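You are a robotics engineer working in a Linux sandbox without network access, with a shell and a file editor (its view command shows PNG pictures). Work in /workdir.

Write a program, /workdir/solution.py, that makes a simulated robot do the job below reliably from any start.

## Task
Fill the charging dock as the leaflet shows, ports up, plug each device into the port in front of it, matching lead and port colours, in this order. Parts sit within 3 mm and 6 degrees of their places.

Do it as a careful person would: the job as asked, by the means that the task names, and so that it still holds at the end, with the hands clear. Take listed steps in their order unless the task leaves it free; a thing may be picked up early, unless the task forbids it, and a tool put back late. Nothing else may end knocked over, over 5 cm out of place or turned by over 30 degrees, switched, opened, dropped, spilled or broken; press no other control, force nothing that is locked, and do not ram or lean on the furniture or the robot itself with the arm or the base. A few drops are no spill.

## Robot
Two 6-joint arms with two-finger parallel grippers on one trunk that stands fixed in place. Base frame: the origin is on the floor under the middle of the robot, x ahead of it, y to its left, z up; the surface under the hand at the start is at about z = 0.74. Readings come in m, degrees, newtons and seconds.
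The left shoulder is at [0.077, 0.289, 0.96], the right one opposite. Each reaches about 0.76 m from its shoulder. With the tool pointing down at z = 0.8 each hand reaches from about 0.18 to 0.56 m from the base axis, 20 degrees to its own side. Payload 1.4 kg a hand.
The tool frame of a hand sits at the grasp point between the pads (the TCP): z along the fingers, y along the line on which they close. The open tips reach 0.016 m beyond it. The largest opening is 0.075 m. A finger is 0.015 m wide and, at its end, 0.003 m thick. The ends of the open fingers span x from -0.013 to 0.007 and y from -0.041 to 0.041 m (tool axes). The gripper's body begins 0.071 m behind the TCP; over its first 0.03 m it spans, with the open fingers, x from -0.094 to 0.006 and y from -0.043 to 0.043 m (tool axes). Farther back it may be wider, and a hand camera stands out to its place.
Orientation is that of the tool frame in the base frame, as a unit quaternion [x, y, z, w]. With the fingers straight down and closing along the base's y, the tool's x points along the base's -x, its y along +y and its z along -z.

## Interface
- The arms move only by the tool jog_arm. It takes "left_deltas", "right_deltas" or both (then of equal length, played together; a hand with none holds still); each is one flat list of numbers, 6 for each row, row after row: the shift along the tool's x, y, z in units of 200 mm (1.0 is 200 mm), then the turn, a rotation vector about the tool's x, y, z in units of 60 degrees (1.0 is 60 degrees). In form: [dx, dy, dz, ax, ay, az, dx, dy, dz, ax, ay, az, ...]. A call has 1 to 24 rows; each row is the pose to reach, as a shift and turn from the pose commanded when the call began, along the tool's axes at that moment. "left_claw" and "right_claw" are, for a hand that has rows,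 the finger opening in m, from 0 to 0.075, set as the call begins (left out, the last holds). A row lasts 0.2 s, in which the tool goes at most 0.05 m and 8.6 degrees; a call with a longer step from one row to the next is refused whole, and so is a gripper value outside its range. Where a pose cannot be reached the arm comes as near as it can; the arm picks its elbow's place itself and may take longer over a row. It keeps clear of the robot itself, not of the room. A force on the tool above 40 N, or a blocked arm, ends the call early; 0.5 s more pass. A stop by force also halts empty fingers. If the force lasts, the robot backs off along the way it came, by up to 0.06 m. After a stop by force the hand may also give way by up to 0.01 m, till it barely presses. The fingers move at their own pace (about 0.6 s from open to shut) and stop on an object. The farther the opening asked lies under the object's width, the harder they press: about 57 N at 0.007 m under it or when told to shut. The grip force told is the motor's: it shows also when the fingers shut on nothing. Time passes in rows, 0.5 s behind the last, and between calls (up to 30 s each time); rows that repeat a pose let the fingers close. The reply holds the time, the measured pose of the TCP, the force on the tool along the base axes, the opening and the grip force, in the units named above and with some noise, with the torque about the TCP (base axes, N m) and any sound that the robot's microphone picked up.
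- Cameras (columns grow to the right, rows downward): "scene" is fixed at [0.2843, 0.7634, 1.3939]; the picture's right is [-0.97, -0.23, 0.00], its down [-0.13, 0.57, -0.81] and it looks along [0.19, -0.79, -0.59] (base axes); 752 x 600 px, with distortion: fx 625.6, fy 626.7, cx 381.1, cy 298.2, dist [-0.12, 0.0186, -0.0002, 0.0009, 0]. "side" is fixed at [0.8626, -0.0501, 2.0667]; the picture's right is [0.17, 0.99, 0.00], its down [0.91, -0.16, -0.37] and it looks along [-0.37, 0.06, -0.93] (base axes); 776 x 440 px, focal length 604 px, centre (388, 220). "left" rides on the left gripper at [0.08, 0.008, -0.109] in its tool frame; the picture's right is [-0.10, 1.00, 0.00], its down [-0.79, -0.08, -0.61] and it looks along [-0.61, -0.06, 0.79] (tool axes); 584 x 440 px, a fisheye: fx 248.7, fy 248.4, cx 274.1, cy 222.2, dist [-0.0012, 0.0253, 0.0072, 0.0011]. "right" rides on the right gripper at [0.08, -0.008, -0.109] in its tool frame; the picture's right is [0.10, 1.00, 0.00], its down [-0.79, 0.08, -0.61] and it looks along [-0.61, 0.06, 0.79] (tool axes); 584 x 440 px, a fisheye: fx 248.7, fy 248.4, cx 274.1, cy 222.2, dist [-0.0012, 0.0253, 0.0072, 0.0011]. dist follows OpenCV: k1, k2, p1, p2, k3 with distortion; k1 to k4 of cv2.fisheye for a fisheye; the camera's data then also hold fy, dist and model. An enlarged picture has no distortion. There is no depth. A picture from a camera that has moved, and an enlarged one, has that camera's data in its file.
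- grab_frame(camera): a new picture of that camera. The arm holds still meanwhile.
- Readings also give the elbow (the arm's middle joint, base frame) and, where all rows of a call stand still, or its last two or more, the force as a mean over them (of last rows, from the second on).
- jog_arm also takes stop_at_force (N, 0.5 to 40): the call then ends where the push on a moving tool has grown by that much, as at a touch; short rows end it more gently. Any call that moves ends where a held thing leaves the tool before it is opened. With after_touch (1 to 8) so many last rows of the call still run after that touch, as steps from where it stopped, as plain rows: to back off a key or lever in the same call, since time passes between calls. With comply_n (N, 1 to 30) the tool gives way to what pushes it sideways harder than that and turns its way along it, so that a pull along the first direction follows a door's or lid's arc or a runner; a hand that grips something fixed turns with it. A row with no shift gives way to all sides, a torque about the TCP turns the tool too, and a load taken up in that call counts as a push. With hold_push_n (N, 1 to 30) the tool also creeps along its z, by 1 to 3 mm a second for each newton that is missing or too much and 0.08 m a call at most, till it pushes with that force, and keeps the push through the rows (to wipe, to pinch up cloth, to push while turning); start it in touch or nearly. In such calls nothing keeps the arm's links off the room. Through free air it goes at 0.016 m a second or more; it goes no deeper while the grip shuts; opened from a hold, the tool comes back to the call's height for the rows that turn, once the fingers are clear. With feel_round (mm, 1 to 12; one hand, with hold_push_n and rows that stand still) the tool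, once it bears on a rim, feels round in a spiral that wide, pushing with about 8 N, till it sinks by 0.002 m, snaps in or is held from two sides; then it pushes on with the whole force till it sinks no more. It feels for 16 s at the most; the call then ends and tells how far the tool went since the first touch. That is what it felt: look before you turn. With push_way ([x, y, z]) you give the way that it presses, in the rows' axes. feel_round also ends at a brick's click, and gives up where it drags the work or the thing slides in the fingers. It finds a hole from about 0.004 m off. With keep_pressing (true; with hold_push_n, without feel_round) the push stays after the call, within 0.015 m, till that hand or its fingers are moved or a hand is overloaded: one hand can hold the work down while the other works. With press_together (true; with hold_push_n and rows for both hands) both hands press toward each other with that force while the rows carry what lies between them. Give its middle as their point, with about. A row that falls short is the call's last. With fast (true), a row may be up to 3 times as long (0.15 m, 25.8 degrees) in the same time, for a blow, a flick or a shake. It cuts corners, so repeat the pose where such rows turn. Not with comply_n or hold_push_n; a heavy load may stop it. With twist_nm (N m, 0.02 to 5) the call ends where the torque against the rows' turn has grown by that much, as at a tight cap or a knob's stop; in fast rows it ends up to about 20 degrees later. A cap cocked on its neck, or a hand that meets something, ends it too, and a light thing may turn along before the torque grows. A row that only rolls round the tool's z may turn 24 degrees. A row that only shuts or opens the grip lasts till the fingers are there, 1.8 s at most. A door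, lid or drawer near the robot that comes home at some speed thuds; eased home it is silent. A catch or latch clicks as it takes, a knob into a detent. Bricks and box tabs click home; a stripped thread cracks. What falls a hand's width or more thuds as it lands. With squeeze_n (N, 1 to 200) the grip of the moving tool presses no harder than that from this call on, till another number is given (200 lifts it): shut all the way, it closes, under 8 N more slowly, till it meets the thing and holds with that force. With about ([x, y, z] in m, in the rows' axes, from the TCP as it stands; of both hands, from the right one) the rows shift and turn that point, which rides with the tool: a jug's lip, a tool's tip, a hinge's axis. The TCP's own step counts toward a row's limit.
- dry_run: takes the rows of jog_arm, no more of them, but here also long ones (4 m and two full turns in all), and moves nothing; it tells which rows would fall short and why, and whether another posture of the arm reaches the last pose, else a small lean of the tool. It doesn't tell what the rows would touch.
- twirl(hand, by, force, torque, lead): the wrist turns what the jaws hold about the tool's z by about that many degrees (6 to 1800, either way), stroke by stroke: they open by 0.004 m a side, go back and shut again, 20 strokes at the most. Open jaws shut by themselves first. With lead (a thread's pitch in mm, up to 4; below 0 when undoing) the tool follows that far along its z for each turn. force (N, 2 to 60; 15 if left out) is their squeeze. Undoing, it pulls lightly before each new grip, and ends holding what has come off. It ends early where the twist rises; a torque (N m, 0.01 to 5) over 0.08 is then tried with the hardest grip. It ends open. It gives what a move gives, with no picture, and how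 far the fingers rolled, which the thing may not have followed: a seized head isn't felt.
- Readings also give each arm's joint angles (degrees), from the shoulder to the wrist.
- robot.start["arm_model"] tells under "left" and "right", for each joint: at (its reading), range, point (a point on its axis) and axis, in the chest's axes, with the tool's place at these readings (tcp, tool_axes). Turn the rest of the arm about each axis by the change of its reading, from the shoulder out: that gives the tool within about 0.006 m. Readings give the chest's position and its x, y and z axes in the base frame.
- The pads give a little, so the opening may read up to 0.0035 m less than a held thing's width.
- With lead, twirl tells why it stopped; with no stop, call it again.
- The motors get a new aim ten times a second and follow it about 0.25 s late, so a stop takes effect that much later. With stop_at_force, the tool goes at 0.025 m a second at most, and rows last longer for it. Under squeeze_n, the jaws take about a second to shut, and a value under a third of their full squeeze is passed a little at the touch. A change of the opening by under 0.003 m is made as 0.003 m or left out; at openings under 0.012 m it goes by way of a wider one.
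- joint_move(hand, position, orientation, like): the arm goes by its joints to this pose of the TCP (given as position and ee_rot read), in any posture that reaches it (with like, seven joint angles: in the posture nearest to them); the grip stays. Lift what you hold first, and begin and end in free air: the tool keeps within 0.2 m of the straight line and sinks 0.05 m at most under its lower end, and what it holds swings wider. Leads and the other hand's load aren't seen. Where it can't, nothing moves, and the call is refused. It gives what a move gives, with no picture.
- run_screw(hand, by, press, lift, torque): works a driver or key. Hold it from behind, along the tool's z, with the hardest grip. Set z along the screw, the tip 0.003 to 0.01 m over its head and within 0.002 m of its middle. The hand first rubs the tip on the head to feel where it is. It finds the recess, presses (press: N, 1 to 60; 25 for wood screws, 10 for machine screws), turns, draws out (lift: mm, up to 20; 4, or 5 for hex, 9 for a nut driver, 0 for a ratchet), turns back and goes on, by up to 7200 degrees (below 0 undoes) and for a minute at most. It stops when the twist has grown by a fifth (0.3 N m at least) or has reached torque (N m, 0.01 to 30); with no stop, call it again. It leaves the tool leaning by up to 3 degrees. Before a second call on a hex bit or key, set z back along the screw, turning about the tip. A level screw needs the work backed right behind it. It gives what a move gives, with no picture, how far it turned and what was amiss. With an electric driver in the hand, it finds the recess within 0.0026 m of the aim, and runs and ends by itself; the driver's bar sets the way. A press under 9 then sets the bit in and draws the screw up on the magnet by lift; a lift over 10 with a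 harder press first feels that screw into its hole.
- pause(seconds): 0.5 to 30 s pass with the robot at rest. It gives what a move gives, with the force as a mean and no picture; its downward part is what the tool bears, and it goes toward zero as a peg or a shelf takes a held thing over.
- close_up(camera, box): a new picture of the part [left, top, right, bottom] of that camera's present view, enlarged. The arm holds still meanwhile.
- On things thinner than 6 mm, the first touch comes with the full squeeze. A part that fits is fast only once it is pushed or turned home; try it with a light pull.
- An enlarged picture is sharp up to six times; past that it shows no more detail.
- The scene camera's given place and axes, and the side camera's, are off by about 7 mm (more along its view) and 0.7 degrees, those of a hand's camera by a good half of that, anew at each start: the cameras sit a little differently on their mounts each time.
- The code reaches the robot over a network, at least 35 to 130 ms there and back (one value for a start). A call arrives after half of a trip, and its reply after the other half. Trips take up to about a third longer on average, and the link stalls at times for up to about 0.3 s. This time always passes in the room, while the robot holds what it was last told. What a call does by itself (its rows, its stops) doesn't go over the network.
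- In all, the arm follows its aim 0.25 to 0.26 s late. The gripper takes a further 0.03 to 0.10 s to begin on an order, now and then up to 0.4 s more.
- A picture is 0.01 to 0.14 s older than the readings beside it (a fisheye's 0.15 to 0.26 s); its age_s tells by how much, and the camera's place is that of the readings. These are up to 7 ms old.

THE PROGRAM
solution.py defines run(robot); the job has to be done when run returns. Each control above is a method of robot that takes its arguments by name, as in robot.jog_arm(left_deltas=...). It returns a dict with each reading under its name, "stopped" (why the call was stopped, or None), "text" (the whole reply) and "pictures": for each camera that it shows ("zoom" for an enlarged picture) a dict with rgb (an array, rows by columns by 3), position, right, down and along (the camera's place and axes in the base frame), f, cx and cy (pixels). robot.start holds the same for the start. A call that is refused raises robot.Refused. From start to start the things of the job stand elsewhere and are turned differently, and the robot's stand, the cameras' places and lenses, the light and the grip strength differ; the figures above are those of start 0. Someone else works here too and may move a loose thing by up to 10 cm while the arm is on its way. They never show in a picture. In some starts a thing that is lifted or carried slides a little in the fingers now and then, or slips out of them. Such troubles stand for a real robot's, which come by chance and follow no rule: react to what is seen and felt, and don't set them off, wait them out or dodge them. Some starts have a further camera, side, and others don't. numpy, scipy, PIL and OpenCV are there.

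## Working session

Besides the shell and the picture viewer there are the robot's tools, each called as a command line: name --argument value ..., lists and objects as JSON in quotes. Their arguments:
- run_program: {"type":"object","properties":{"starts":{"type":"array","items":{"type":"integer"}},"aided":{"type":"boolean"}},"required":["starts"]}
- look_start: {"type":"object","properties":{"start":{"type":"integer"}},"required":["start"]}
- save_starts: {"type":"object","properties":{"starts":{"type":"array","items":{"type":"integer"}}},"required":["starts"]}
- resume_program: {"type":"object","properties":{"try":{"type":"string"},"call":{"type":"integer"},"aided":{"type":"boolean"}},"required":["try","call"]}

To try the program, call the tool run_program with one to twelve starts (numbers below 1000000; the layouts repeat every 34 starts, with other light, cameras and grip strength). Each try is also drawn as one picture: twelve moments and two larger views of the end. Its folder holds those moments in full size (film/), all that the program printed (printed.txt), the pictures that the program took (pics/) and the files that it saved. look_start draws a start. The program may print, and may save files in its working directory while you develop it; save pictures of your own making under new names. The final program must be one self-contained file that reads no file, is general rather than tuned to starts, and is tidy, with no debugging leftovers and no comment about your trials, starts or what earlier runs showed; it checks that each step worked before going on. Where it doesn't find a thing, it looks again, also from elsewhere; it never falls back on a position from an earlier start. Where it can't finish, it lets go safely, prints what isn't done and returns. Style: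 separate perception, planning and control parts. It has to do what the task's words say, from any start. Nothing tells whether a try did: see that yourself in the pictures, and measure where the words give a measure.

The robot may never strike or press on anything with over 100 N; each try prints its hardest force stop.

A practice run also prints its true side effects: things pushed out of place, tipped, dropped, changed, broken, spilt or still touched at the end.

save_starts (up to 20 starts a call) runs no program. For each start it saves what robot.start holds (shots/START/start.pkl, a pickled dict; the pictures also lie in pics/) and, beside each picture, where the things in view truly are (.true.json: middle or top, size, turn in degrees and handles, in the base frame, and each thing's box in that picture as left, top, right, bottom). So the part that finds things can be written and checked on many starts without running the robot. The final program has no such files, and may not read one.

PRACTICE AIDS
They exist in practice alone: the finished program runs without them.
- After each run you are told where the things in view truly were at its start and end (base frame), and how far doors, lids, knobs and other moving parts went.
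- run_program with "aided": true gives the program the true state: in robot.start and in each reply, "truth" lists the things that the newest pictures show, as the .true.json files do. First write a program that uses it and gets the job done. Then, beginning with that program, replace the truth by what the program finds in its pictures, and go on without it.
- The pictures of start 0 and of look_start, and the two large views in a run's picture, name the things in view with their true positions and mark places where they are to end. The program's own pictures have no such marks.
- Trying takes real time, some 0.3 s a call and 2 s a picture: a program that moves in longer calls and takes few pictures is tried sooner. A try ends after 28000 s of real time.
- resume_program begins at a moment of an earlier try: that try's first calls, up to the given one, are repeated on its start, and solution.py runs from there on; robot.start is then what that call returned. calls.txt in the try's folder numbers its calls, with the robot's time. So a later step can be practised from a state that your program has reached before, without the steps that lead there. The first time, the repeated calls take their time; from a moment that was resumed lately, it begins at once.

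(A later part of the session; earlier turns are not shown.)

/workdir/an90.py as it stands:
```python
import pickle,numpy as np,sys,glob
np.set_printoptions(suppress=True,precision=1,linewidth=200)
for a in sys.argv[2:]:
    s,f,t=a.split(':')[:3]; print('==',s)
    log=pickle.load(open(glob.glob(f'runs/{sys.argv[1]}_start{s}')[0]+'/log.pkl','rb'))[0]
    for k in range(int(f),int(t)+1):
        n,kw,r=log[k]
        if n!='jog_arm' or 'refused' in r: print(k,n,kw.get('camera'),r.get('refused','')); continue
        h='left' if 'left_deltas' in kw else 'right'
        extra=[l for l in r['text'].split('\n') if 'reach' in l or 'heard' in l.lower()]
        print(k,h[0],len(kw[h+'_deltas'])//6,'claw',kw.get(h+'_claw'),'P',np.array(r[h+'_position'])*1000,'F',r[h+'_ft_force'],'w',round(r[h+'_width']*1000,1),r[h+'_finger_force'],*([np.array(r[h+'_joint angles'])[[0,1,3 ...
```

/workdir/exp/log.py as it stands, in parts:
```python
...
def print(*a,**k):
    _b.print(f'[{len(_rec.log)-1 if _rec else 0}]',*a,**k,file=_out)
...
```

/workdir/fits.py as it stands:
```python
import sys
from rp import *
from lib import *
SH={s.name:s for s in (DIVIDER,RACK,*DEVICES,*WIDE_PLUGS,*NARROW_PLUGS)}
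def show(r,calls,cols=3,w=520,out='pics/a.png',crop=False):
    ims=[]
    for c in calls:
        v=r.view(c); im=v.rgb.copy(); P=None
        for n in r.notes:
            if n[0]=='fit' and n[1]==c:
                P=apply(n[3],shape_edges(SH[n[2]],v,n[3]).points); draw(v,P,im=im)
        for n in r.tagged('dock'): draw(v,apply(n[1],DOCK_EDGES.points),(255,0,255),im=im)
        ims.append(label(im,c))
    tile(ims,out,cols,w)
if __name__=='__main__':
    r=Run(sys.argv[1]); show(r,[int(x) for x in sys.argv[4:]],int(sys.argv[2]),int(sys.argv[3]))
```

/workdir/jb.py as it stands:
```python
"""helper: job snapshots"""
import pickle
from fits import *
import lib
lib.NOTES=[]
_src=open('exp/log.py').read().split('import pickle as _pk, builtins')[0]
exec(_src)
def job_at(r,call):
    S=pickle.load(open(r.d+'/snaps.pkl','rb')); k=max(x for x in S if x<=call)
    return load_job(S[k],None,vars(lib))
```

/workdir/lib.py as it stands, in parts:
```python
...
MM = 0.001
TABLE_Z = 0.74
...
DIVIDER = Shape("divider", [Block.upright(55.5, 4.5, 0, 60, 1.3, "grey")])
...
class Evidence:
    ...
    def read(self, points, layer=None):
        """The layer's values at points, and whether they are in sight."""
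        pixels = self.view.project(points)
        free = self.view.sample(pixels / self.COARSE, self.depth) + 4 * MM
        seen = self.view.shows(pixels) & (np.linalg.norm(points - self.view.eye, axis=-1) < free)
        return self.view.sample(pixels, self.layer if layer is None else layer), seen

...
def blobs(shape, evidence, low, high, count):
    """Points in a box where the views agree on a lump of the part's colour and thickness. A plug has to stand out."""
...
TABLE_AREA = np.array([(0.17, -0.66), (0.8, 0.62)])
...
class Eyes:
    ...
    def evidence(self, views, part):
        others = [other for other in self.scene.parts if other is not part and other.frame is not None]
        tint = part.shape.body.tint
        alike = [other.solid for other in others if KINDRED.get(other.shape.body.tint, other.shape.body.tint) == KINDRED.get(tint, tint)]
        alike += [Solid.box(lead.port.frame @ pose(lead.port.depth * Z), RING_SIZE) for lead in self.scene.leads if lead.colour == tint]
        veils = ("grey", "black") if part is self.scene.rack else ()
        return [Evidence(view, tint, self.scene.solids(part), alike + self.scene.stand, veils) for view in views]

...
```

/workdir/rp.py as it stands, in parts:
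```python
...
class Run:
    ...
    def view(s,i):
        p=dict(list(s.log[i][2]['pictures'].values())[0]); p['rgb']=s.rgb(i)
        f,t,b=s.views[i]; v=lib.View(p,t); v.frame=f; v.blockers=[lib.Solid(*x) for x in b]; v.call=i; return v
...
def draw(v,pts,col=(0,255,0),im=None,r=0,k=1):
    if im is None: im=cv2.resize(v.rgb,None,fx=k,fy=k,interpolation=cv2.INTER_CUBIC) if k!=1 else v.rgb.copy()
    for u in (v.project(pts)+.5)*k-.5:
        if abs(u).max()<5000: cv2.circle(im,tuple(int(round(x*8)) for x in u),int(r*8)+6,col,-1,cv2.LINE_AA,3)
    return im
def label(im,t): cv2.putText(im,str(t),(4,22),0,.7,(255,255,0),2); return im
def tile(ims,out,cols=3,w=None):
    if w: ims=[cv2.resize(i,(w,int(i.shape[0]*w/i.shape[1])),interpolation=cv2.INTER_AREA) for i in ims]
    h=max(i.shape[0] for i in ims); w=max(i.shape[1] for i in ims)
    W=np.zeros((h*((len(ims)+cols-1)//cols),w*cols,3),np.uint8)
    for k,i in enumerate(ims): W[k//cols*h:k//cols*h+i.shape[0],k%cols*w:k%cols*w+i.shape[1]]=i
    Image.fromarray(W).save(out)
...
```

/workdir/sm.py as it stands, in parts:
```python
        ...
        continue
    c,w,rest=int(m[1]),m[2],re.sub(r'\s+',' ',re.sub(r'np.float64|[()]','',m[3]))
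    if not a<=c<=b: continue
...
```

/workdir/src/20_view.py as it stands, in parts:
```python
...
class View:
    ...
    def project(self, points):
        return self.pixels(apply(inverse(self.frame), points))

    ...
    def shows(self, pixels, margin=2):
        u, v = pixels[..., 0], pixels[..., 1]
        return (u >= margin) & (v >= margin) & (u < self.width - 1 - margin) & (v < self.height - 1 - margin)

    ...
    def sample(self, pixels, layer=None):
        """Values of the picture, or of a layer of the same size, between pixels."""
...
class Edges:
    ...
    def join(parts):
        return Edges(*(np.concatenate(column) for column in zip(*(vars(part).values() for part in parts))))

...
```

View /workdir/pics/a.png

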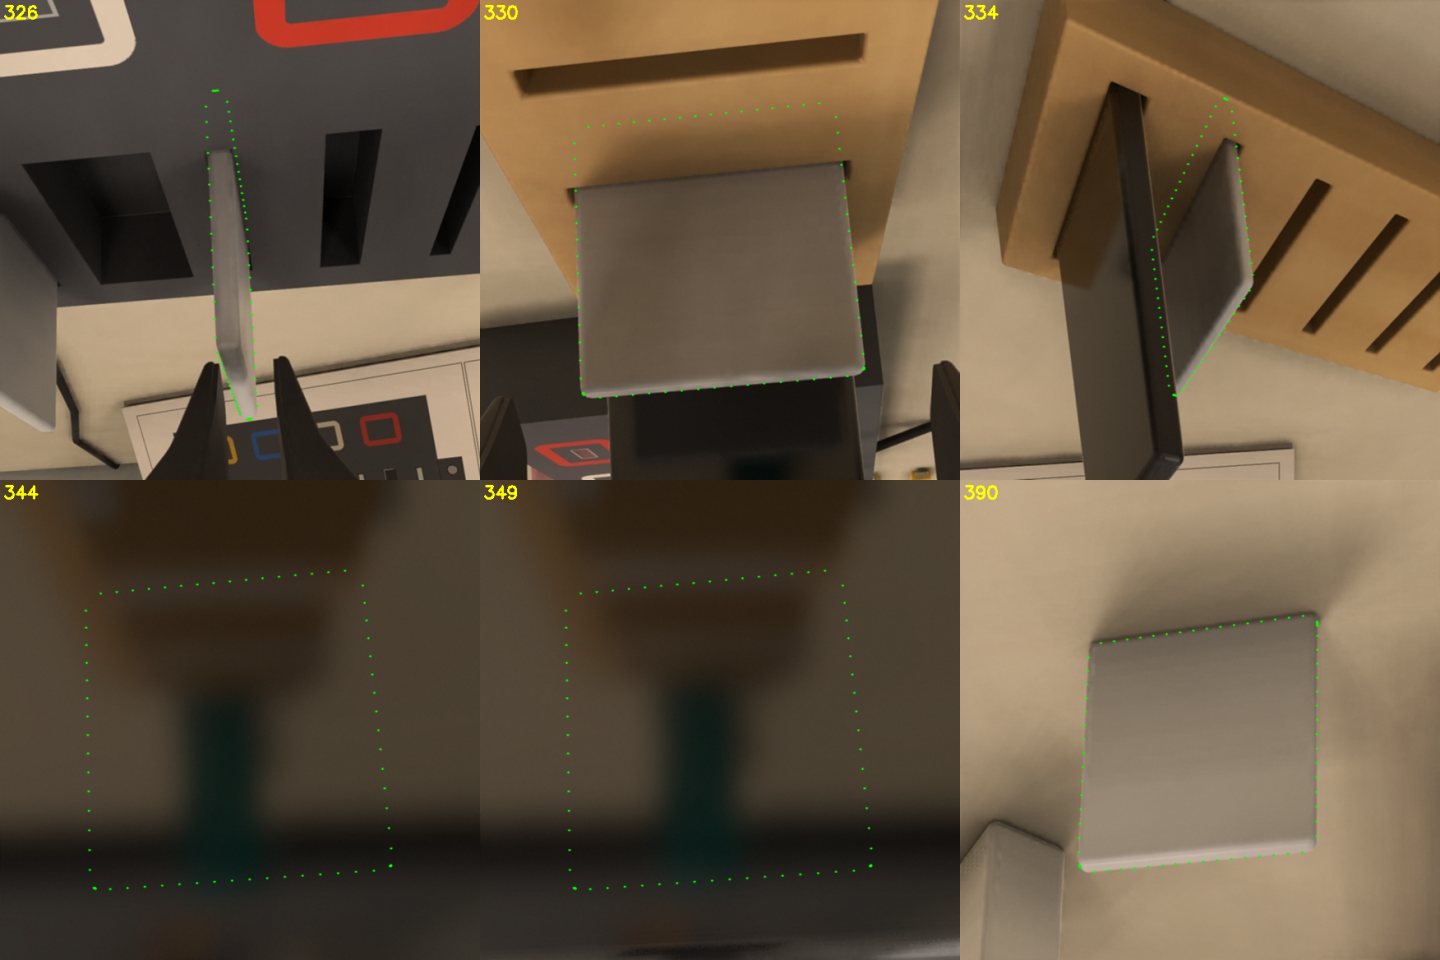

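```bash
cd /workdir && grep -h 'slipped out\|turned in the' runs/*/out.txt | cut -c1-80 | sort | uniq | wc -l; grep 'slipped out\|turned in the\|held thing' runs/*/out.txt | grep -v 048_ | cut -c1-130; awk -F'[][]' '$2>=535' runs/048_start83/out.txt | grep -v '  home\|anchor\|rack 0' | grep -v 'measure divider 0\.[0-6]' | sed 's/np.float64//g; s/array//g' | cut -c1-170 | head -50; cat src/34_search.py
```

```text
4
runs/017_start26/out.txt:[282] SETBACK the left arm was stopped: stopped in row 5 (left hand): the held thing left the tool; the c
runs/017_start26/out.txt:[283] SETBACK the slim battery pack slipped out
runs/024_start40/out.txt:[282] SETBACK the left arm was stopped: stopped in row 5 (left hand): the held thing left the tool; the c
runs/024_start61/out.txt:[647] SETBACK the right arm was stopped: stopped in row 4 (right hand): the held thing left the tool; the
runs/028_start36/out.txt:[264] SETBACK the right arm was stopped: stopped in row 6 (right hand): the held thing left the tool; the
runs/028_start37/out.txt:[1081] SETBACK the narrow white plug slipped out
runs/028_start37/out.txt:[1084] SETBACK the left arm was stopped: stopped in row 10 (left hand): the held thing left the tool; the
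runs/028_start38/out.txt:[871] SETBACK the narrow white plug slipped out
runs/028_start41/out.txt:[521] SETBACK the right arm was stopped: stopped in row 4 (right hand): the held thing left the tool; the
runs/029_start60/out.txt:[785] SETBACK the left arm was stopped: stopped in row 6 (left hand): the held thing left the tool; the c
runs/029_start64/out.txt:[1003] SETBACK the right arm was stopped: stopped in row 5 (right hand): the held thing left the tool; th
runs/029_start65/out.txt:[1157] SETBACK the narrow yellow plug turned in the fingers
runs/036_start71/out.txt:[328] SETBACK the right arm was stopped: stopped in row 6 (right hand): the held thing left the tool; the
runs/036_start77/out.txt:[314] SETBACK the left arm was stopped: stopped in row 4 (left hand): the held thing left the tool; the c
[535] SETBACK the divider is nowhere to be seen
[558] find speaker [((1.31), ([581.98, 363.3 , 739.92])), ((0.12), ([784.56, 131.63, 739.82]))]
[558] find slim battery pack [((1.45), ([ 432.45, -157.32,  739.84])), ((0.56), ([757.81, 147.31, 739.5 ])), ((0.01), ([ 165.19, -590.81,  739.98]))]
[558] find big battery pack [((1.2), ([420.53, 374.1 , 739.83])), ((0.48), ([772.85,  85.83, 740.01])), ((0.41), ([392.73,  28.52, 740.  ]))]
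[558] find divider [((0.76), ([422.85,  39.16, 767.87])), ((0.76), ([423.55,  38.2 , 773.48])), ((0.75), ([390.32,  37.52, 739.2 ]))]
[562]   measure divider 0.77 57 1.0 [20.3   5.27 -2.91  0.9   0.17 -3.2 ]
[564]   measure divider 0.88 65 1.0 [-9.97 -6.88 10.37  0.62 -2.13  1.52]
[564] PICK divider 13.4 left [-1.3   2.75  1.44] 0.016
[567]   measure divider 0.82 61 1.0 [ 7.92  1.07 -6.9  -1.18 -1.84  0.44]
[567] PICK divider 13.5 left [-0.08  4.56  1.08] 0.016
[569]   measure divider 0.8 59 1.0 [-0.09  0.19 -0.09 -0.13  0.03  0.04]
[573]   gripped 4.0 4.500000000000001 [-0.4  0.4  0.4]
[574] PUT 7.3 False [323.    70.02 767.75]
[578]   gauge divider 1 0.75 27 1.0 [-0.07  0.2  -0.    0.04  0.06 -0.94]
[578]   align [-9.94 -0.13 -0.64 -0.42  0.49 -0.47]
[579]   down [ 0.6   1.46  0.19 -0.41 -0.45 -0.28] [-0.6 -3.9 11.6]
[599] SETBACK the divider is not where it was
[622] find speaker [((1.35), ([582.66, 362.63, 740.09])), ((-0.01), ([618.68, 445.34, 739.99]))]
[622] find slim battery pack [((1.33), ([ 432.91, -157.38,  739.74])), ((0.47), ([758.92, 159.13, 740.  ]))]
[622] find big battery pack [((1.14), ([419.65, 374.23, 739.77])), ((1.14), ([419.65, 374.22, 739.77])), ((0.49), ([773.01,  86.28, 740.02]))]
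[622] find divider [((0.44), ([481.79, -33.  , 755.16])), ((0.32), ([669.71, 578.23, 767.77])), ((0.32), ([ 462.28, -112.19,  767.68]))]
[624]   measure divider 0.95 21 0.0 [ 3.31  0.3  -1.69 -0.15 -5.39 -0.98]
[626]   measure divider 1.0 20 0.0 [-4.75 -5.61  3.64  3.93 -1.29  0.62]
[646] SETBACK no way for the divider
[672] find speaker [((1.48), ([582.48, 362.95, 740.  ])), ((0.46), ([758.5 , 130.08, 739.81])), ((-0.14), ([631.73, 442.17, 740.  ]))]
[672] find slim battery pack [((1.57), ([ 432.73, -156.71,  739.76])), ((0.62), ([757.6 , 147.96, 739.45])), ((0.06), ([ 166.24, -639.45,  739.99]))]
[672] find big battery pack [((1.22), ([420.54, 374.51, 739.9 ])), ((0.53), ([773.31,  74.2 , 740.05])), ((0.36), ([737.21, 260.79, 739.83]))]
[672] find divider [((0.39), ([720.15, 270.9 , 767.72])), ((0.3), ([741.34, 124.35, 767.71])), ((0.28), ([703.82, 562.21, 767.74]))]
[699] SETBACK the divider is nowhere to be seen
[725] find speaker [((1.44), ([582.82, 362.73, 739.96])), ((0.35), ([760.49, 123.09, 739.88]))]
[725] find slim battery pack [((1.36), ([ 432.52, -158.06,  739.47])), ((0.45), ([758.8 , 157.56, 739.92]))]
[725] find big battery pack [((1.15), ([420.37, 374.58, 739.72])), ((0.48), ([771.76,  87.98, 739.89])), ((0.28), ([758.25, 268.74, 740.03]))]
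[725] find divider [((0.46), ([ 485.22, -107.27,  758.21])), ((0.43), ([482.06, -45.51, 763.7 ])), ((0.4), ([819.15, -46.1 , 742.36]))]
[727]   measure divider 0.88 15 0.0 [ 1.16 -3.63 14.77  6.3  -5.44  2.82]
[739]   measure divider 0.95 21 0.0 [ 3.21  3.85 19.2  11.19 -3.69 -2.08]
[743] SETBACK the divider is nowhere to be seen
[766] find speaker [((1.51), ([582.23, 363.05, 739.85])), ((0.17), ([606.3 , 395.49, 739.96]))]
[766] find slim battery pack [((1.41), ([ 431.82, -157.42,  739.82])), ((0.39), ([761.32, 140.13, 740.  ]))]
[766] find big battery pack [((1.18), ([420.27, 374.71, 739.99])), ((1.18), ([420.27, 374.72, 739.99])), ((0.42), ([771.47,  85.46, 740.03]))]
[766] find divider [((0.43), ([512.35, -53.06, 764.4 ])), ((0.34), ([ 491.28, -108.2 ,  748.36])), ((0.32), ([656.39, 558.7 , 767.65]))]
[768]   measure divider 1.0 16 0.0 [-1.98 -0.08 -5.95 -0.54  3.15  0.27]
[770]   measure divider 0.8 20 0.0 [10.61  1.6   1.68 -5.36 -8.36 -7.91]
[772]   measure divider 0.92 22 0.0 [ -0.57  -2.72   0.78 -11.89   2.09  15.73]
[776]   measure divider 0.96 22 0.0 [22.61  5.63 -2.95 -2.31 -1.19 -1.31]
[778]   measure divider 0.79 22 0.0 [21.01  2.29 -2.64 -0.63 -1.52 -5.48]
[783]   measure divider 1.0 15 0.0 [-13.9  -12.67  -1.22  -7.35  -3.06  -6.24]
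[785]   measure divider 1.0 15 0.0 [-4.22  7.61 -0.4  -3.72 -1.09 -2.79]
[787]   measure divider 0.83 30 0.93 [16.95 -6.68  3.26 24.04 14.9  -3.28]
[797] SETBACK no way for the divider
[822] find speaker [((1.31), ([582.44, 363.9 , 739.7 ])), ((-0.09), ([637.83, 566.51, 739.97]))]


# ======================================================================
# Perception: searching for a part by its colour and silhouette
# ======================================================================

STANDING = np.eye(3)[None]
ROLLING = turn(Y, 90) @ turn(Z, np.arange(0, 180, 30.0))
LYING = ROLLING[::3]


class Evidence:
    """How much each pixel of a view looks like a tint, and how far the sight is free there.

    `solids` stand in the way, and so may anything of the `veils` tints. `alike` are known things
    of the same tint, which tell nothing new.
    """
    COARSE = 4

    def __init__(self, view, tint, solids, alike=(), veils=()):
        self.view = view
        ratios = cv2.GaussianBlur(view.image, (0, 0), 0.6) / view.table
        own = likeness(ratios, tint)
        self.layer = (own / (own + likeness(ratios, "table") + 0.12)).astype(np.float32)
        columns, rows = np.meshgrid(np.arange(0, view.width + self.COARSE, self.COARSE),
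                                    np.arange(0, view.height + self.COARSE, self.COARSE))
        ahead = view.eye + view.rays(np.stack([columns, rows], -1))
        depth = np.min([solid.entry(view.eye, ahead) for solid in [*view.blockers, *solids]], 0, initial=9.0)
        for solid in alike:
            depth[solid.entry(view.eye, ahead, MM) <= depth + 3 * MM] = 0
        coarse = view.sample(np.stack([columns, rows], -1).reshape(-1, 2)) / view.table
        for veil in veils:
            depth[likeness(coarse, veil) > 0.25 + likeness(coarse, "table")] = 0
        self.depth = ndimage.minimum_filter(depth.reshape(rows.shape), 2).astype(np.float32)

    def read(self, points, layer=None):
        """The layer's values at points, and whether they are in sight."""
        pixels = self.view.project(points)
        free = self.view.sample(pixels / self.COARSE, self.depth) + 4 * MM
        seen = self.view.shows(pixels) & (np.linalg.norm(points - self.view.eye, axis=-1) < free)
        return self.view.sample(pixels, self.layer if layer is None else layer), seen

    def girth(self, points):
        """The radius of the largest ball close to each point that would show the tint all over."""
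        inside = cv2.distanceTransform((self.layer > 0.45).astype(np.uint8), cv2.DIST_L2, 3)
        scales = self.view.focal[0] / np.linalg.norm(points - self.view.eye, axis=-1)
        radius, seen = self.read(points, ndimage.maximum_filter(inside, int(4 * MM * np.median(scales)) | 1))
        return radius / scales, seen


def agreement(shape, frames, evidence, margin):
    """How well the views bear out a part at each of a stack of poses, from below 0 up to 1."""
    block, axes = shape.body, frames[:, :3, :3].swapaxes(1, 2)
    centres, half = apply(frames, block.centre[None]), block.size / 2 - 0.3 * block.rounding
    core = apply(frames, block.centre + np.vstack([CUBE * (0.5, 0.3, 0.7), [(0, 0, 0)]]) * block.size)
    spots = apply(frames, shape.marks[:, :3])
    stations = np.array([-0.75, -0.25, 0.25, 0.75])[:, None] * (axes * half[:, None])[:, :, None, None]
    total, weight = np.zeros(len(frames)), np.full(len(frames), 0.25)
    for witness in evidence:
        sight = centres - witness.view.eye
        distance = np.linalg.norm(sight, axis=-1)
        across = np.cross(axes, unit(sight))
        lengths = np.linalg.norm(across, axis=-1) * np.sqrt(half)
        lengths = (lengths / lengths.sum(1, keepdims=True) / 8)[:, :, None, None]
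        across = unit(across)
        corners = (np.sign(across @ axes.swapaxes(1, 2)) * (1 - np.eye(3)) * half) @ axes
        sides = np.array([-1, 1])[:, None, None]
        rim = centres[:, None, None] + stations + sides * corners[:, :, None, None]
        step = np.maximum(margin, 1.3 * distance / witness.view.focal[0])[..., None, None, None]
        step = step * sides * across[:, :, None, None]
        (inner, inner_seen), (outer, outer_seen) = witness.read(rim - step), witness.read(rim + step)
        seen = lengths * (inner_seen & outer_seen)
        filled, core_seen = witness.read(core)
        marked, marks_seen = witness.read(spots)
        total += np.sum(seen * (inner - outer), axis=(1, 2, 3)) - 0.5 * np.mean(core_seen * np.maximum(0.75 - filled, 0), 1)
        total -= 0.07 * np.sum(marks_seen * np.maximum(np.abs(marked - shape.marks[:, 3]) - 0.25, 0), 1)
        weight += 0.85 * seen.sum(axis=(1, 2, 3)) + 0.15 * core_seen.mean(1)
    return total / weight


def blobs(shape, evidence, low, high, count):
    """Points in a box where the views agree on a lump of the part's colour and thickness. A plug has to stand out."""
    thickness, widest = np.sort(shape.body.size)[:2]
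    step = np.clip(thickness / 2, 3.5 * MM, 8 * MM)
    grid = np.stack(np.meshgrid(*(np.arange(a, b, step) for a, b in zip(low, high)), indexing="ij"), -1)
    votes, voters = np.zeros(grid.shape[:3]), np.full(grid.shape[:3], 1.5)
    for witness in evidence:
        radius, seen = witness.girth(grid)
        votes += seen * (np.minimum(radius / (0.38 * thickness), 1) ** 2 * (radius < 0.8 * widest) - 0.3 * (radius == 0))
        voters += seen
    votes = ndimage.gaussian_filter(votes / voters, 0.8)
    ranks = votes - ndimage.uniform_filter(votes, (25, 25, 5)) if shape.is_plug else votes
    peaks = (ranks == ndimage.maximum_filter(ranks, int(shape.body.size[2] / step * 0.6) | 1)) & (votes > 0.1)
    return grid[peaks][np.argsort(-ranks[peaks])[:count]]


def evolve(shape, frames, evidence, freedom, random):
    """Breeds poses toward the best agreement. `freedom` tells which of the base's six axes may change."""
    size = shape.body.size
    for share in (1.0, 0.7, 0.5, 0.35, 0.25, 0.17, 0.1, 0.06):
        margin = np.clip(share * 0.12 * size.max(), 0.05 * size.max(), 0.45 * size.min())
        scores = agreement(shape, frames, evidence, margin)
        best = np.argsort(-scores)[:max(4, int(24 * share))]
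        parents = frames[np.resize(best, 160)]
        steps = random.normal(size=(160, 6)) * freedom * share * np.r_[[0.2 * size.max()] * 3, [0.45] * 3]
        steps *= random.random((160, 6)) < 0.6
        steps[:len(best)] = 0
        middles = apply(parents, shape.body.centre[None])[:, 0] + steps[:, :3]
        frames = pose(middles, spin(steps[:, 3:]) @ parents[:, :3, :3]) @ pose(-shape.body.centre)
    return float(scores[best[0]]), frames[0]


def resting(shape, stance, middles, yaws, level=TABLE_Z):
    """Poses of a part that rests on a level in a stance, with its middle above given points."""
    height = np.abs(stance[2]) @ shape.body.size / 2
    middles = np.asarray(middles) * (1, 1, 0) + (level + height) * Z
    return pose(middles, turn(Z, yaws) @ stance) @ pose(-shape.body.centre)


def search(shape, evidence, low, high, stances, tumbling=False, count=5):
    """Likely poses of a part in a box, each with its agreement and whether it rests flat, the best first."""
    random, size, broods = np.random.default_rng(0), shape.body.size, []
    for blob in blobs(shape, evidence, low, high, 4 * count):
        scatter = blob + random.normal(size=(300, 3)) * 0.12 * size.max()
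        for stance in stances:
            if blob[2] < TABLE_Z + np.abs(stance[2]) @ size + 12 * MM:
                broods.append((resting(shape, stance, scatter, random.uniform(0, 360, 300)), True))
        if tumbling:
            broods.append((pose(scatter, Rotation.random(300, random_state=random).as_matrix()) @ pose(-shape.body.centre), False))
    broods.sort(key=lambda brood: -agreement(shape, brood[0], evidence, 0.45 * size.min()).max())
    found = []
    for flat in (True, False):
        for frames in [frames for frames, rests in broods if rests == flat][:count]:
            score, frame = evolve(shape, frames, evidence, np.array([1, 1, 0, 0, 0, 1]) if flat else np.ones(6), random)
            found.append((score + 0.03 * flat, frame, flat))
    return sorted(found, key=lambda entry: -entry[0])
```

```bash
cd /workdir && cat rp.py; grep -n 'def likeness' -A16 src/20_view.py; python3 an90.py 048 83:646:672 | grep grab
```

```text
import pickle,glob,json,numpy as np,cv2
from PIL import Image
import lib
np.set_printoptions(linewidth=200,suppress=True,precision=2)
U=np.r_[[1000]*3,[57.3]*3]; lib.U=U
class Run:
    def __init__(s,d):
        s.d=d=d if '/' in d else glob.glob(f'runs/{d}')[0]
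        s.log,s.notes,s.views=pickle.load(open(f'{d}/log.pkl','rb'))
        fs=sorted((f for f in glob.glob(f'{d}/pics/*.png') if not f.split('/')[-1].startswith('000_')),key=lambda f:int(f.split('/')[-1].split('_')[0]))
        ks=[k for k,l in enumerate(s.log) if k and l[2].get('pictures')]
        s.files=dict(zip(ks[::-1],fs[::-1])); s.seed=int(d.split('start')[-1].split('_')[0])
    def rgb(s,i): return np.array(Image.open(s.files[i]).convert('RGB'))
    def view(s,i):
        p=dict(list(s.log[i][2]['pictures'].values())[0]); p['rgb']=s.rgb(i)
        f,t,b=s.views[i]; v=lib.View(p,t); v.frame=f; v.blockers=[lib.Solid(*x) for x in b]; v.call=i; return v
    def tagged(s,*t): return [n for n in s.notes if n[:len(t)]==t]
def draw(v,pts,col=(0,255,0),im=None,r=0,k=1):
    if im is None: im=cv2.resize(v.rgb,None,fx=k,fy=k,interpolation=cv2.INTER_CUBIC) if k!=1 else v.rgb.copy()
    for u in (v.project(pts)+.5)*k-.5:
        if abs(u).max()<5000: cv2.circle(im,tuple(int(round(x*8)) for x in u),int(r*8)+6,col,-1,cv2.LINE_AA,3)
    return im
def label(im,t): cv2.putText(im,str(t),(4,22),0,.7,(255,255,0),2); return im
def tile(ims,out,cols=3,w=None):
    if w: ims=[cv2.resize(i,(w,int(i.shape[0]*w/i.shape[1])),interpolation=cv2.INTER_AREA) for i in ims]
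    h=max(i.shape[0] for i in ims); w=max(i.shape[1] for i in ims)
    W=np.zeros((h*((len(ims)+cols-1)//cols),w*cols,3),np.uint8)
    for k,i in enumerate(ims): W[k//cols*h:k//cols*h+i.shape[0],k%cols*w:k%cols*w+i.shape[1]]=i
    Image.fromarray(W).save(out)
def true_scene(seed,dock,off):
    from tr import truth
    from lib import Scene,flat_pose,inverse,RACK_SLOTS,resting,LYING,turn,Y
    S=Scene(); S.dock=dock; T=truth(seed)
    def fr(t): return flat_pose(t['centre'][0]+off[0],t['centre'][1]+off[1],t['foot_top_z'][0],t['yaw']+90)
    for p,n in zip(S.devices,('small phone','big battery pack','slim battery pack','pocket speaker')):
        if n in T: p.frame=fr(T[n])
    S.rack.frame=S.devices[0].frame@inverse(RACK_SLOTS[0])
    for p,F in zip(S.dividers,RACK_SLOTS[1:]): p.frame=S.rack.frame@F
    for p in S.wide_plugs+S.narrow_plugs:
        t=T.get(p.shape.name)
        if t: p.frame=resting(p.shape,LYING[0],np.array(t['centre'])+(*off,0),t['yaw']-90)@lib.pose((0,0,p.shape.body.centre[2]-p.shape.size[2]/2))
    return S
OFF={3:(.004,-.0046),5:(-.0038,.009),10:(0,-.013),13:(.009,-.002),14:(-.003,.0045),26:(.013,-.0087)}
114:def likeness(ratios, name):
115-    """How much colours, as multiples of the table's, resemble a tint under some shading."""
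116-    tint = TINTS[name]
117-    logs = np.log(np.maximum(ratios, 0.02) / tint.ratios)
118-    shade = logs.mean(-1)
119-    hue = np.sum((logs - shade[..., None]) ** 2, -1)
120-    return np.exp(-0.5 * (hue / tint.hue_spread ** 2 + (shade / tint.shade_spread) ** 2))
121-
122-
123-@dataclass
124-class Edges:
125-    """Points on edges, each with the edge's direction and a direction across it.
126-
127-    `contrast` is the change of colour to expect when crossing that way, zero if unknown.
128-    `inside` then names the tint that is left behind, if that is known. `inward` limits the
129-    search on that side, where another edge runs close by.
130-    """
649 grab_frame right 
651 grab_frame right 
654 grab_frame right 
656 grab_frame right 
661 grab_frame left 
663 grab_frame left 
666 grab_frame left 
668 grab_frame left 
671 grab_frame scene 
672 grab_frame side 
```

```bash
cd /workdir && cat > an93.py <<'E'
from jb import *
r=Run('048_start83'); job=job_at(r,660); sc=job.scene
part=[p for p in sc.dividers if not p.depth][0]; part.frame=None
views=[r.view(c) for c in (649,651,654,656,661,663,666,668,671,672)]
ev=job.eyes.evidence(views,part); T=np.array([0.365,0.082,0.7445])
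ims=[];lay=[]
for e in ev:
    v=e.view; px=v.project(T[None])[0]; val,seen=e.read(T[None])
    print(v.call,px,val,seen,v.sample(px[None])/v.table, v.sample(v.project(T[None]+(0,0.06,0)))/v.table)
    if v.shows(px[None])[0] and v.call in (649,661,663,671,672):
        im=draw(v,T[None],r=2); ims.append(label(im,v.call)); lay.append(np.repeat((e.layer*255).astype(np.uint8)[...,None],3,2))
tile(ims[:4]+lay[:4],'pics/a.png',4,430)
print(lib.blobs(DIVIDER,ev,(*TABLE_AREA[0],TABLE_Z+3*MM),(*TABLE_AREA[1],TABLE_Z+0.06),20)*1000)
E
python3 an93.py
```

```text
649 [331.17  70.78] [0.45] [ True] [[1.01 1.06 1.23]] [[1.   1.01 1.02]]
651 [-10000. -10000.] [0.] [False] [[0. 0. 0.]] [[0. 0. 0.]]
654 [-10000. -10000.] [0.] [False] [[0. 0. 0.]] [[0. 0. 0.]]
656 [-10000. -10000.] [0.] [False] [[0. 0. 0.]] [[0. 0. 0.]]
661 [331.58 161.56] [0.34] [ True] [[1.11 1.17 1.36]] [[1.08 1.09 1.1 ]]
663 [367.44 -32.36] [0.] [False] [[0. 0. 0.]] [[1.07 1.07 1.09]]
666 [-10000. -10000.] [0.] [False] [[0. 0. 0.]] [[0. 0. 0.]]
668 [-10000. -10000.] [0.] [False] [[0. 0. 0.]] [[0. 0. 0.]]
671 [177.21 329.27] [0.44] [ True] [[1.08 1.14 1.31]] [[1.   1.01 1.02]]
672 [447.85 247.28] [0.19] [ True] [[1.17 1.26 1.46]] [[1.06 1.09 1.1 ]]
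[[ 674.  -366.   743. ]
 [ 796.5  -19.5  753.5]
 [ 796.5  -16.   795.5]
 [ 751.   274.5  743. ]
 [ 709.  -362.5  743. ]
 [ 761.5  103.   750. ]
 [ 796.5  285.   774.5]
 [ 796.5   40.   743. ]
 [ 796.5  131.   743. ]
 [ 793.   120.5  785. ]
 [ 796.5  201.   771. ]
 [ 726.5  215.   781.5]
 [ 716.   239.5  799. ]
 [ 667.   540.5  799. ]
 [ 667.   540.5  792. ]
 [ 667.   540.5  795.5]
 [ 670.5  544.   785. ]
 [ 670.5  544.   792. ]
 [ 674.   547.5  788.5]
 [ 667.   540.5  788.5]]
```

View /workdir/pics/a.png

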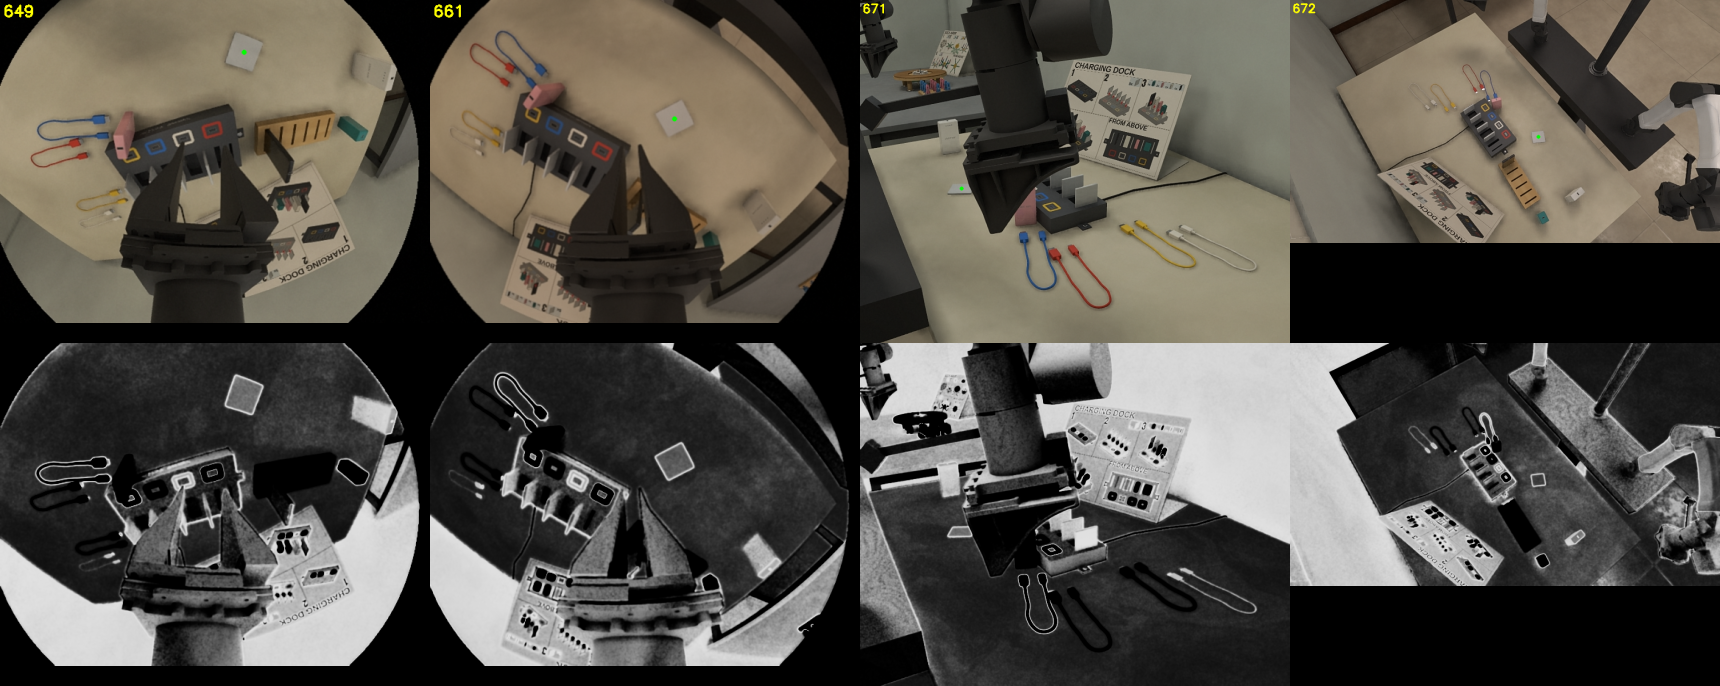

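```bash
cd /workdir && cat > an94.py <<'E'
import re,glob,sys
for d in sorted(glob.glob(f'runs/{sys.argv[1]}_*')):
    out=[];name='';cord=''
    for l in open(d+'/out.txt'):
        t=l.split()
        if len(t)<2: continue
        if t[1]=='gauge' and 'plug' in l:
            n=t[2][0].upper()+t[3][0]
            if n!=name: out.append('| '+n+t[0])
            name=n; cord=''
        elif t[1]=='cord': cord='(%.2f,%.2f)'%(float(t[2]),float(t[3])) if max(map(float,t[2:4]))>0.02 else ''
        elif t[1]=='TRY': out.append(f'T{t[2]}'+('' if t[3]=='True' else 'u')+('' if float(t[4])>0.75 else 'c'+t[4])+cord)
        elif t[1]=='down' and t[-1] in('True','False'): out.append('OK' if t[-1]=='True' else 'x')
        elif t[1]=='SETBACK' and name: out.append('<S>')
    print(d[-2:],' '.join(out))
E
python3 an94.py 048 | sed 's/| [NW][rwby]\[[0-9]*\] T0 OK/./g'
```

```text
82 . . . . . | Nb[927] T0 <S> T0 OK | Wy[1073] T0(0.05,0.00) x T1c0.0(0.35,0.00) T2c0.0(0.39,0.00) T3c0.0(0.49,0.00) x T4c0.0(0.20,0.00) OK <S> <S> T0c0.0(0.10,0.01) <S> T0 x T1c0.0(0.08,0.00) T2 OK .
83 
84 . | Nw[1094] <S> T0 OK . . . . . .
85 . . | Wb[1216] T0 x <S> T0c0.0(0.24,0.00) T1 OK . | Wy[1448] T0c0.0(0.34,0.00) T1c0.0(0.50,0.00) <S> T0c0.0(0.19,0.03) T1c0.0(0.21,0.00) <S> <S> T0c0.0(0.33,0.00) T1c0.0 T2c0.0(0.26,0.15) T3c0.0(0.30,0.00) x T4c0.0(0.34,0.00) OK .
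86 . . . . | Wy[1142] T0c0.0(0.28,0.34) T1c0.0(0.02,0.13) T2c0.0(0.18,0.17) T3c0.0(0.38,0.10) OK <S> . <S> | Wr[1476] T0c0.0(0.28,0.27) T1(0.00,0.02) OK .
87 
88 . | Nr[520] T0c0.5 T1 OK . . . . . | Ny[969] T0c0.5 T1 OK
89 . . . | Nw[690] T0c0.65 T1 OK | Wb[795] T0(0.05,0.00) OK . . .
90 . . <S> <S> <S> <S> <S> <S> . . <S> <S> <S> <S> <S> <S> <S> <S>
91 . | Nr[732] T0c0.5 T1 x T2 OK . . . | Nb[1107] T0 x T1u T2 OK | Wy[1268] T0c0.0(0.29,0.17) T1c0.0(0.24,0.03) T2c0.0(0.22,0.02) T3c0.0(0.33,0.06) OK | Ny[1404] T0u T1 OK
92 . | Nr[496] T0 x T1c0.5 OK . . . . . .
93 . . . . <S> <S> <S> <S> <S> <S> . <S> . <S> <S> <S> <S> <S> <S>
```

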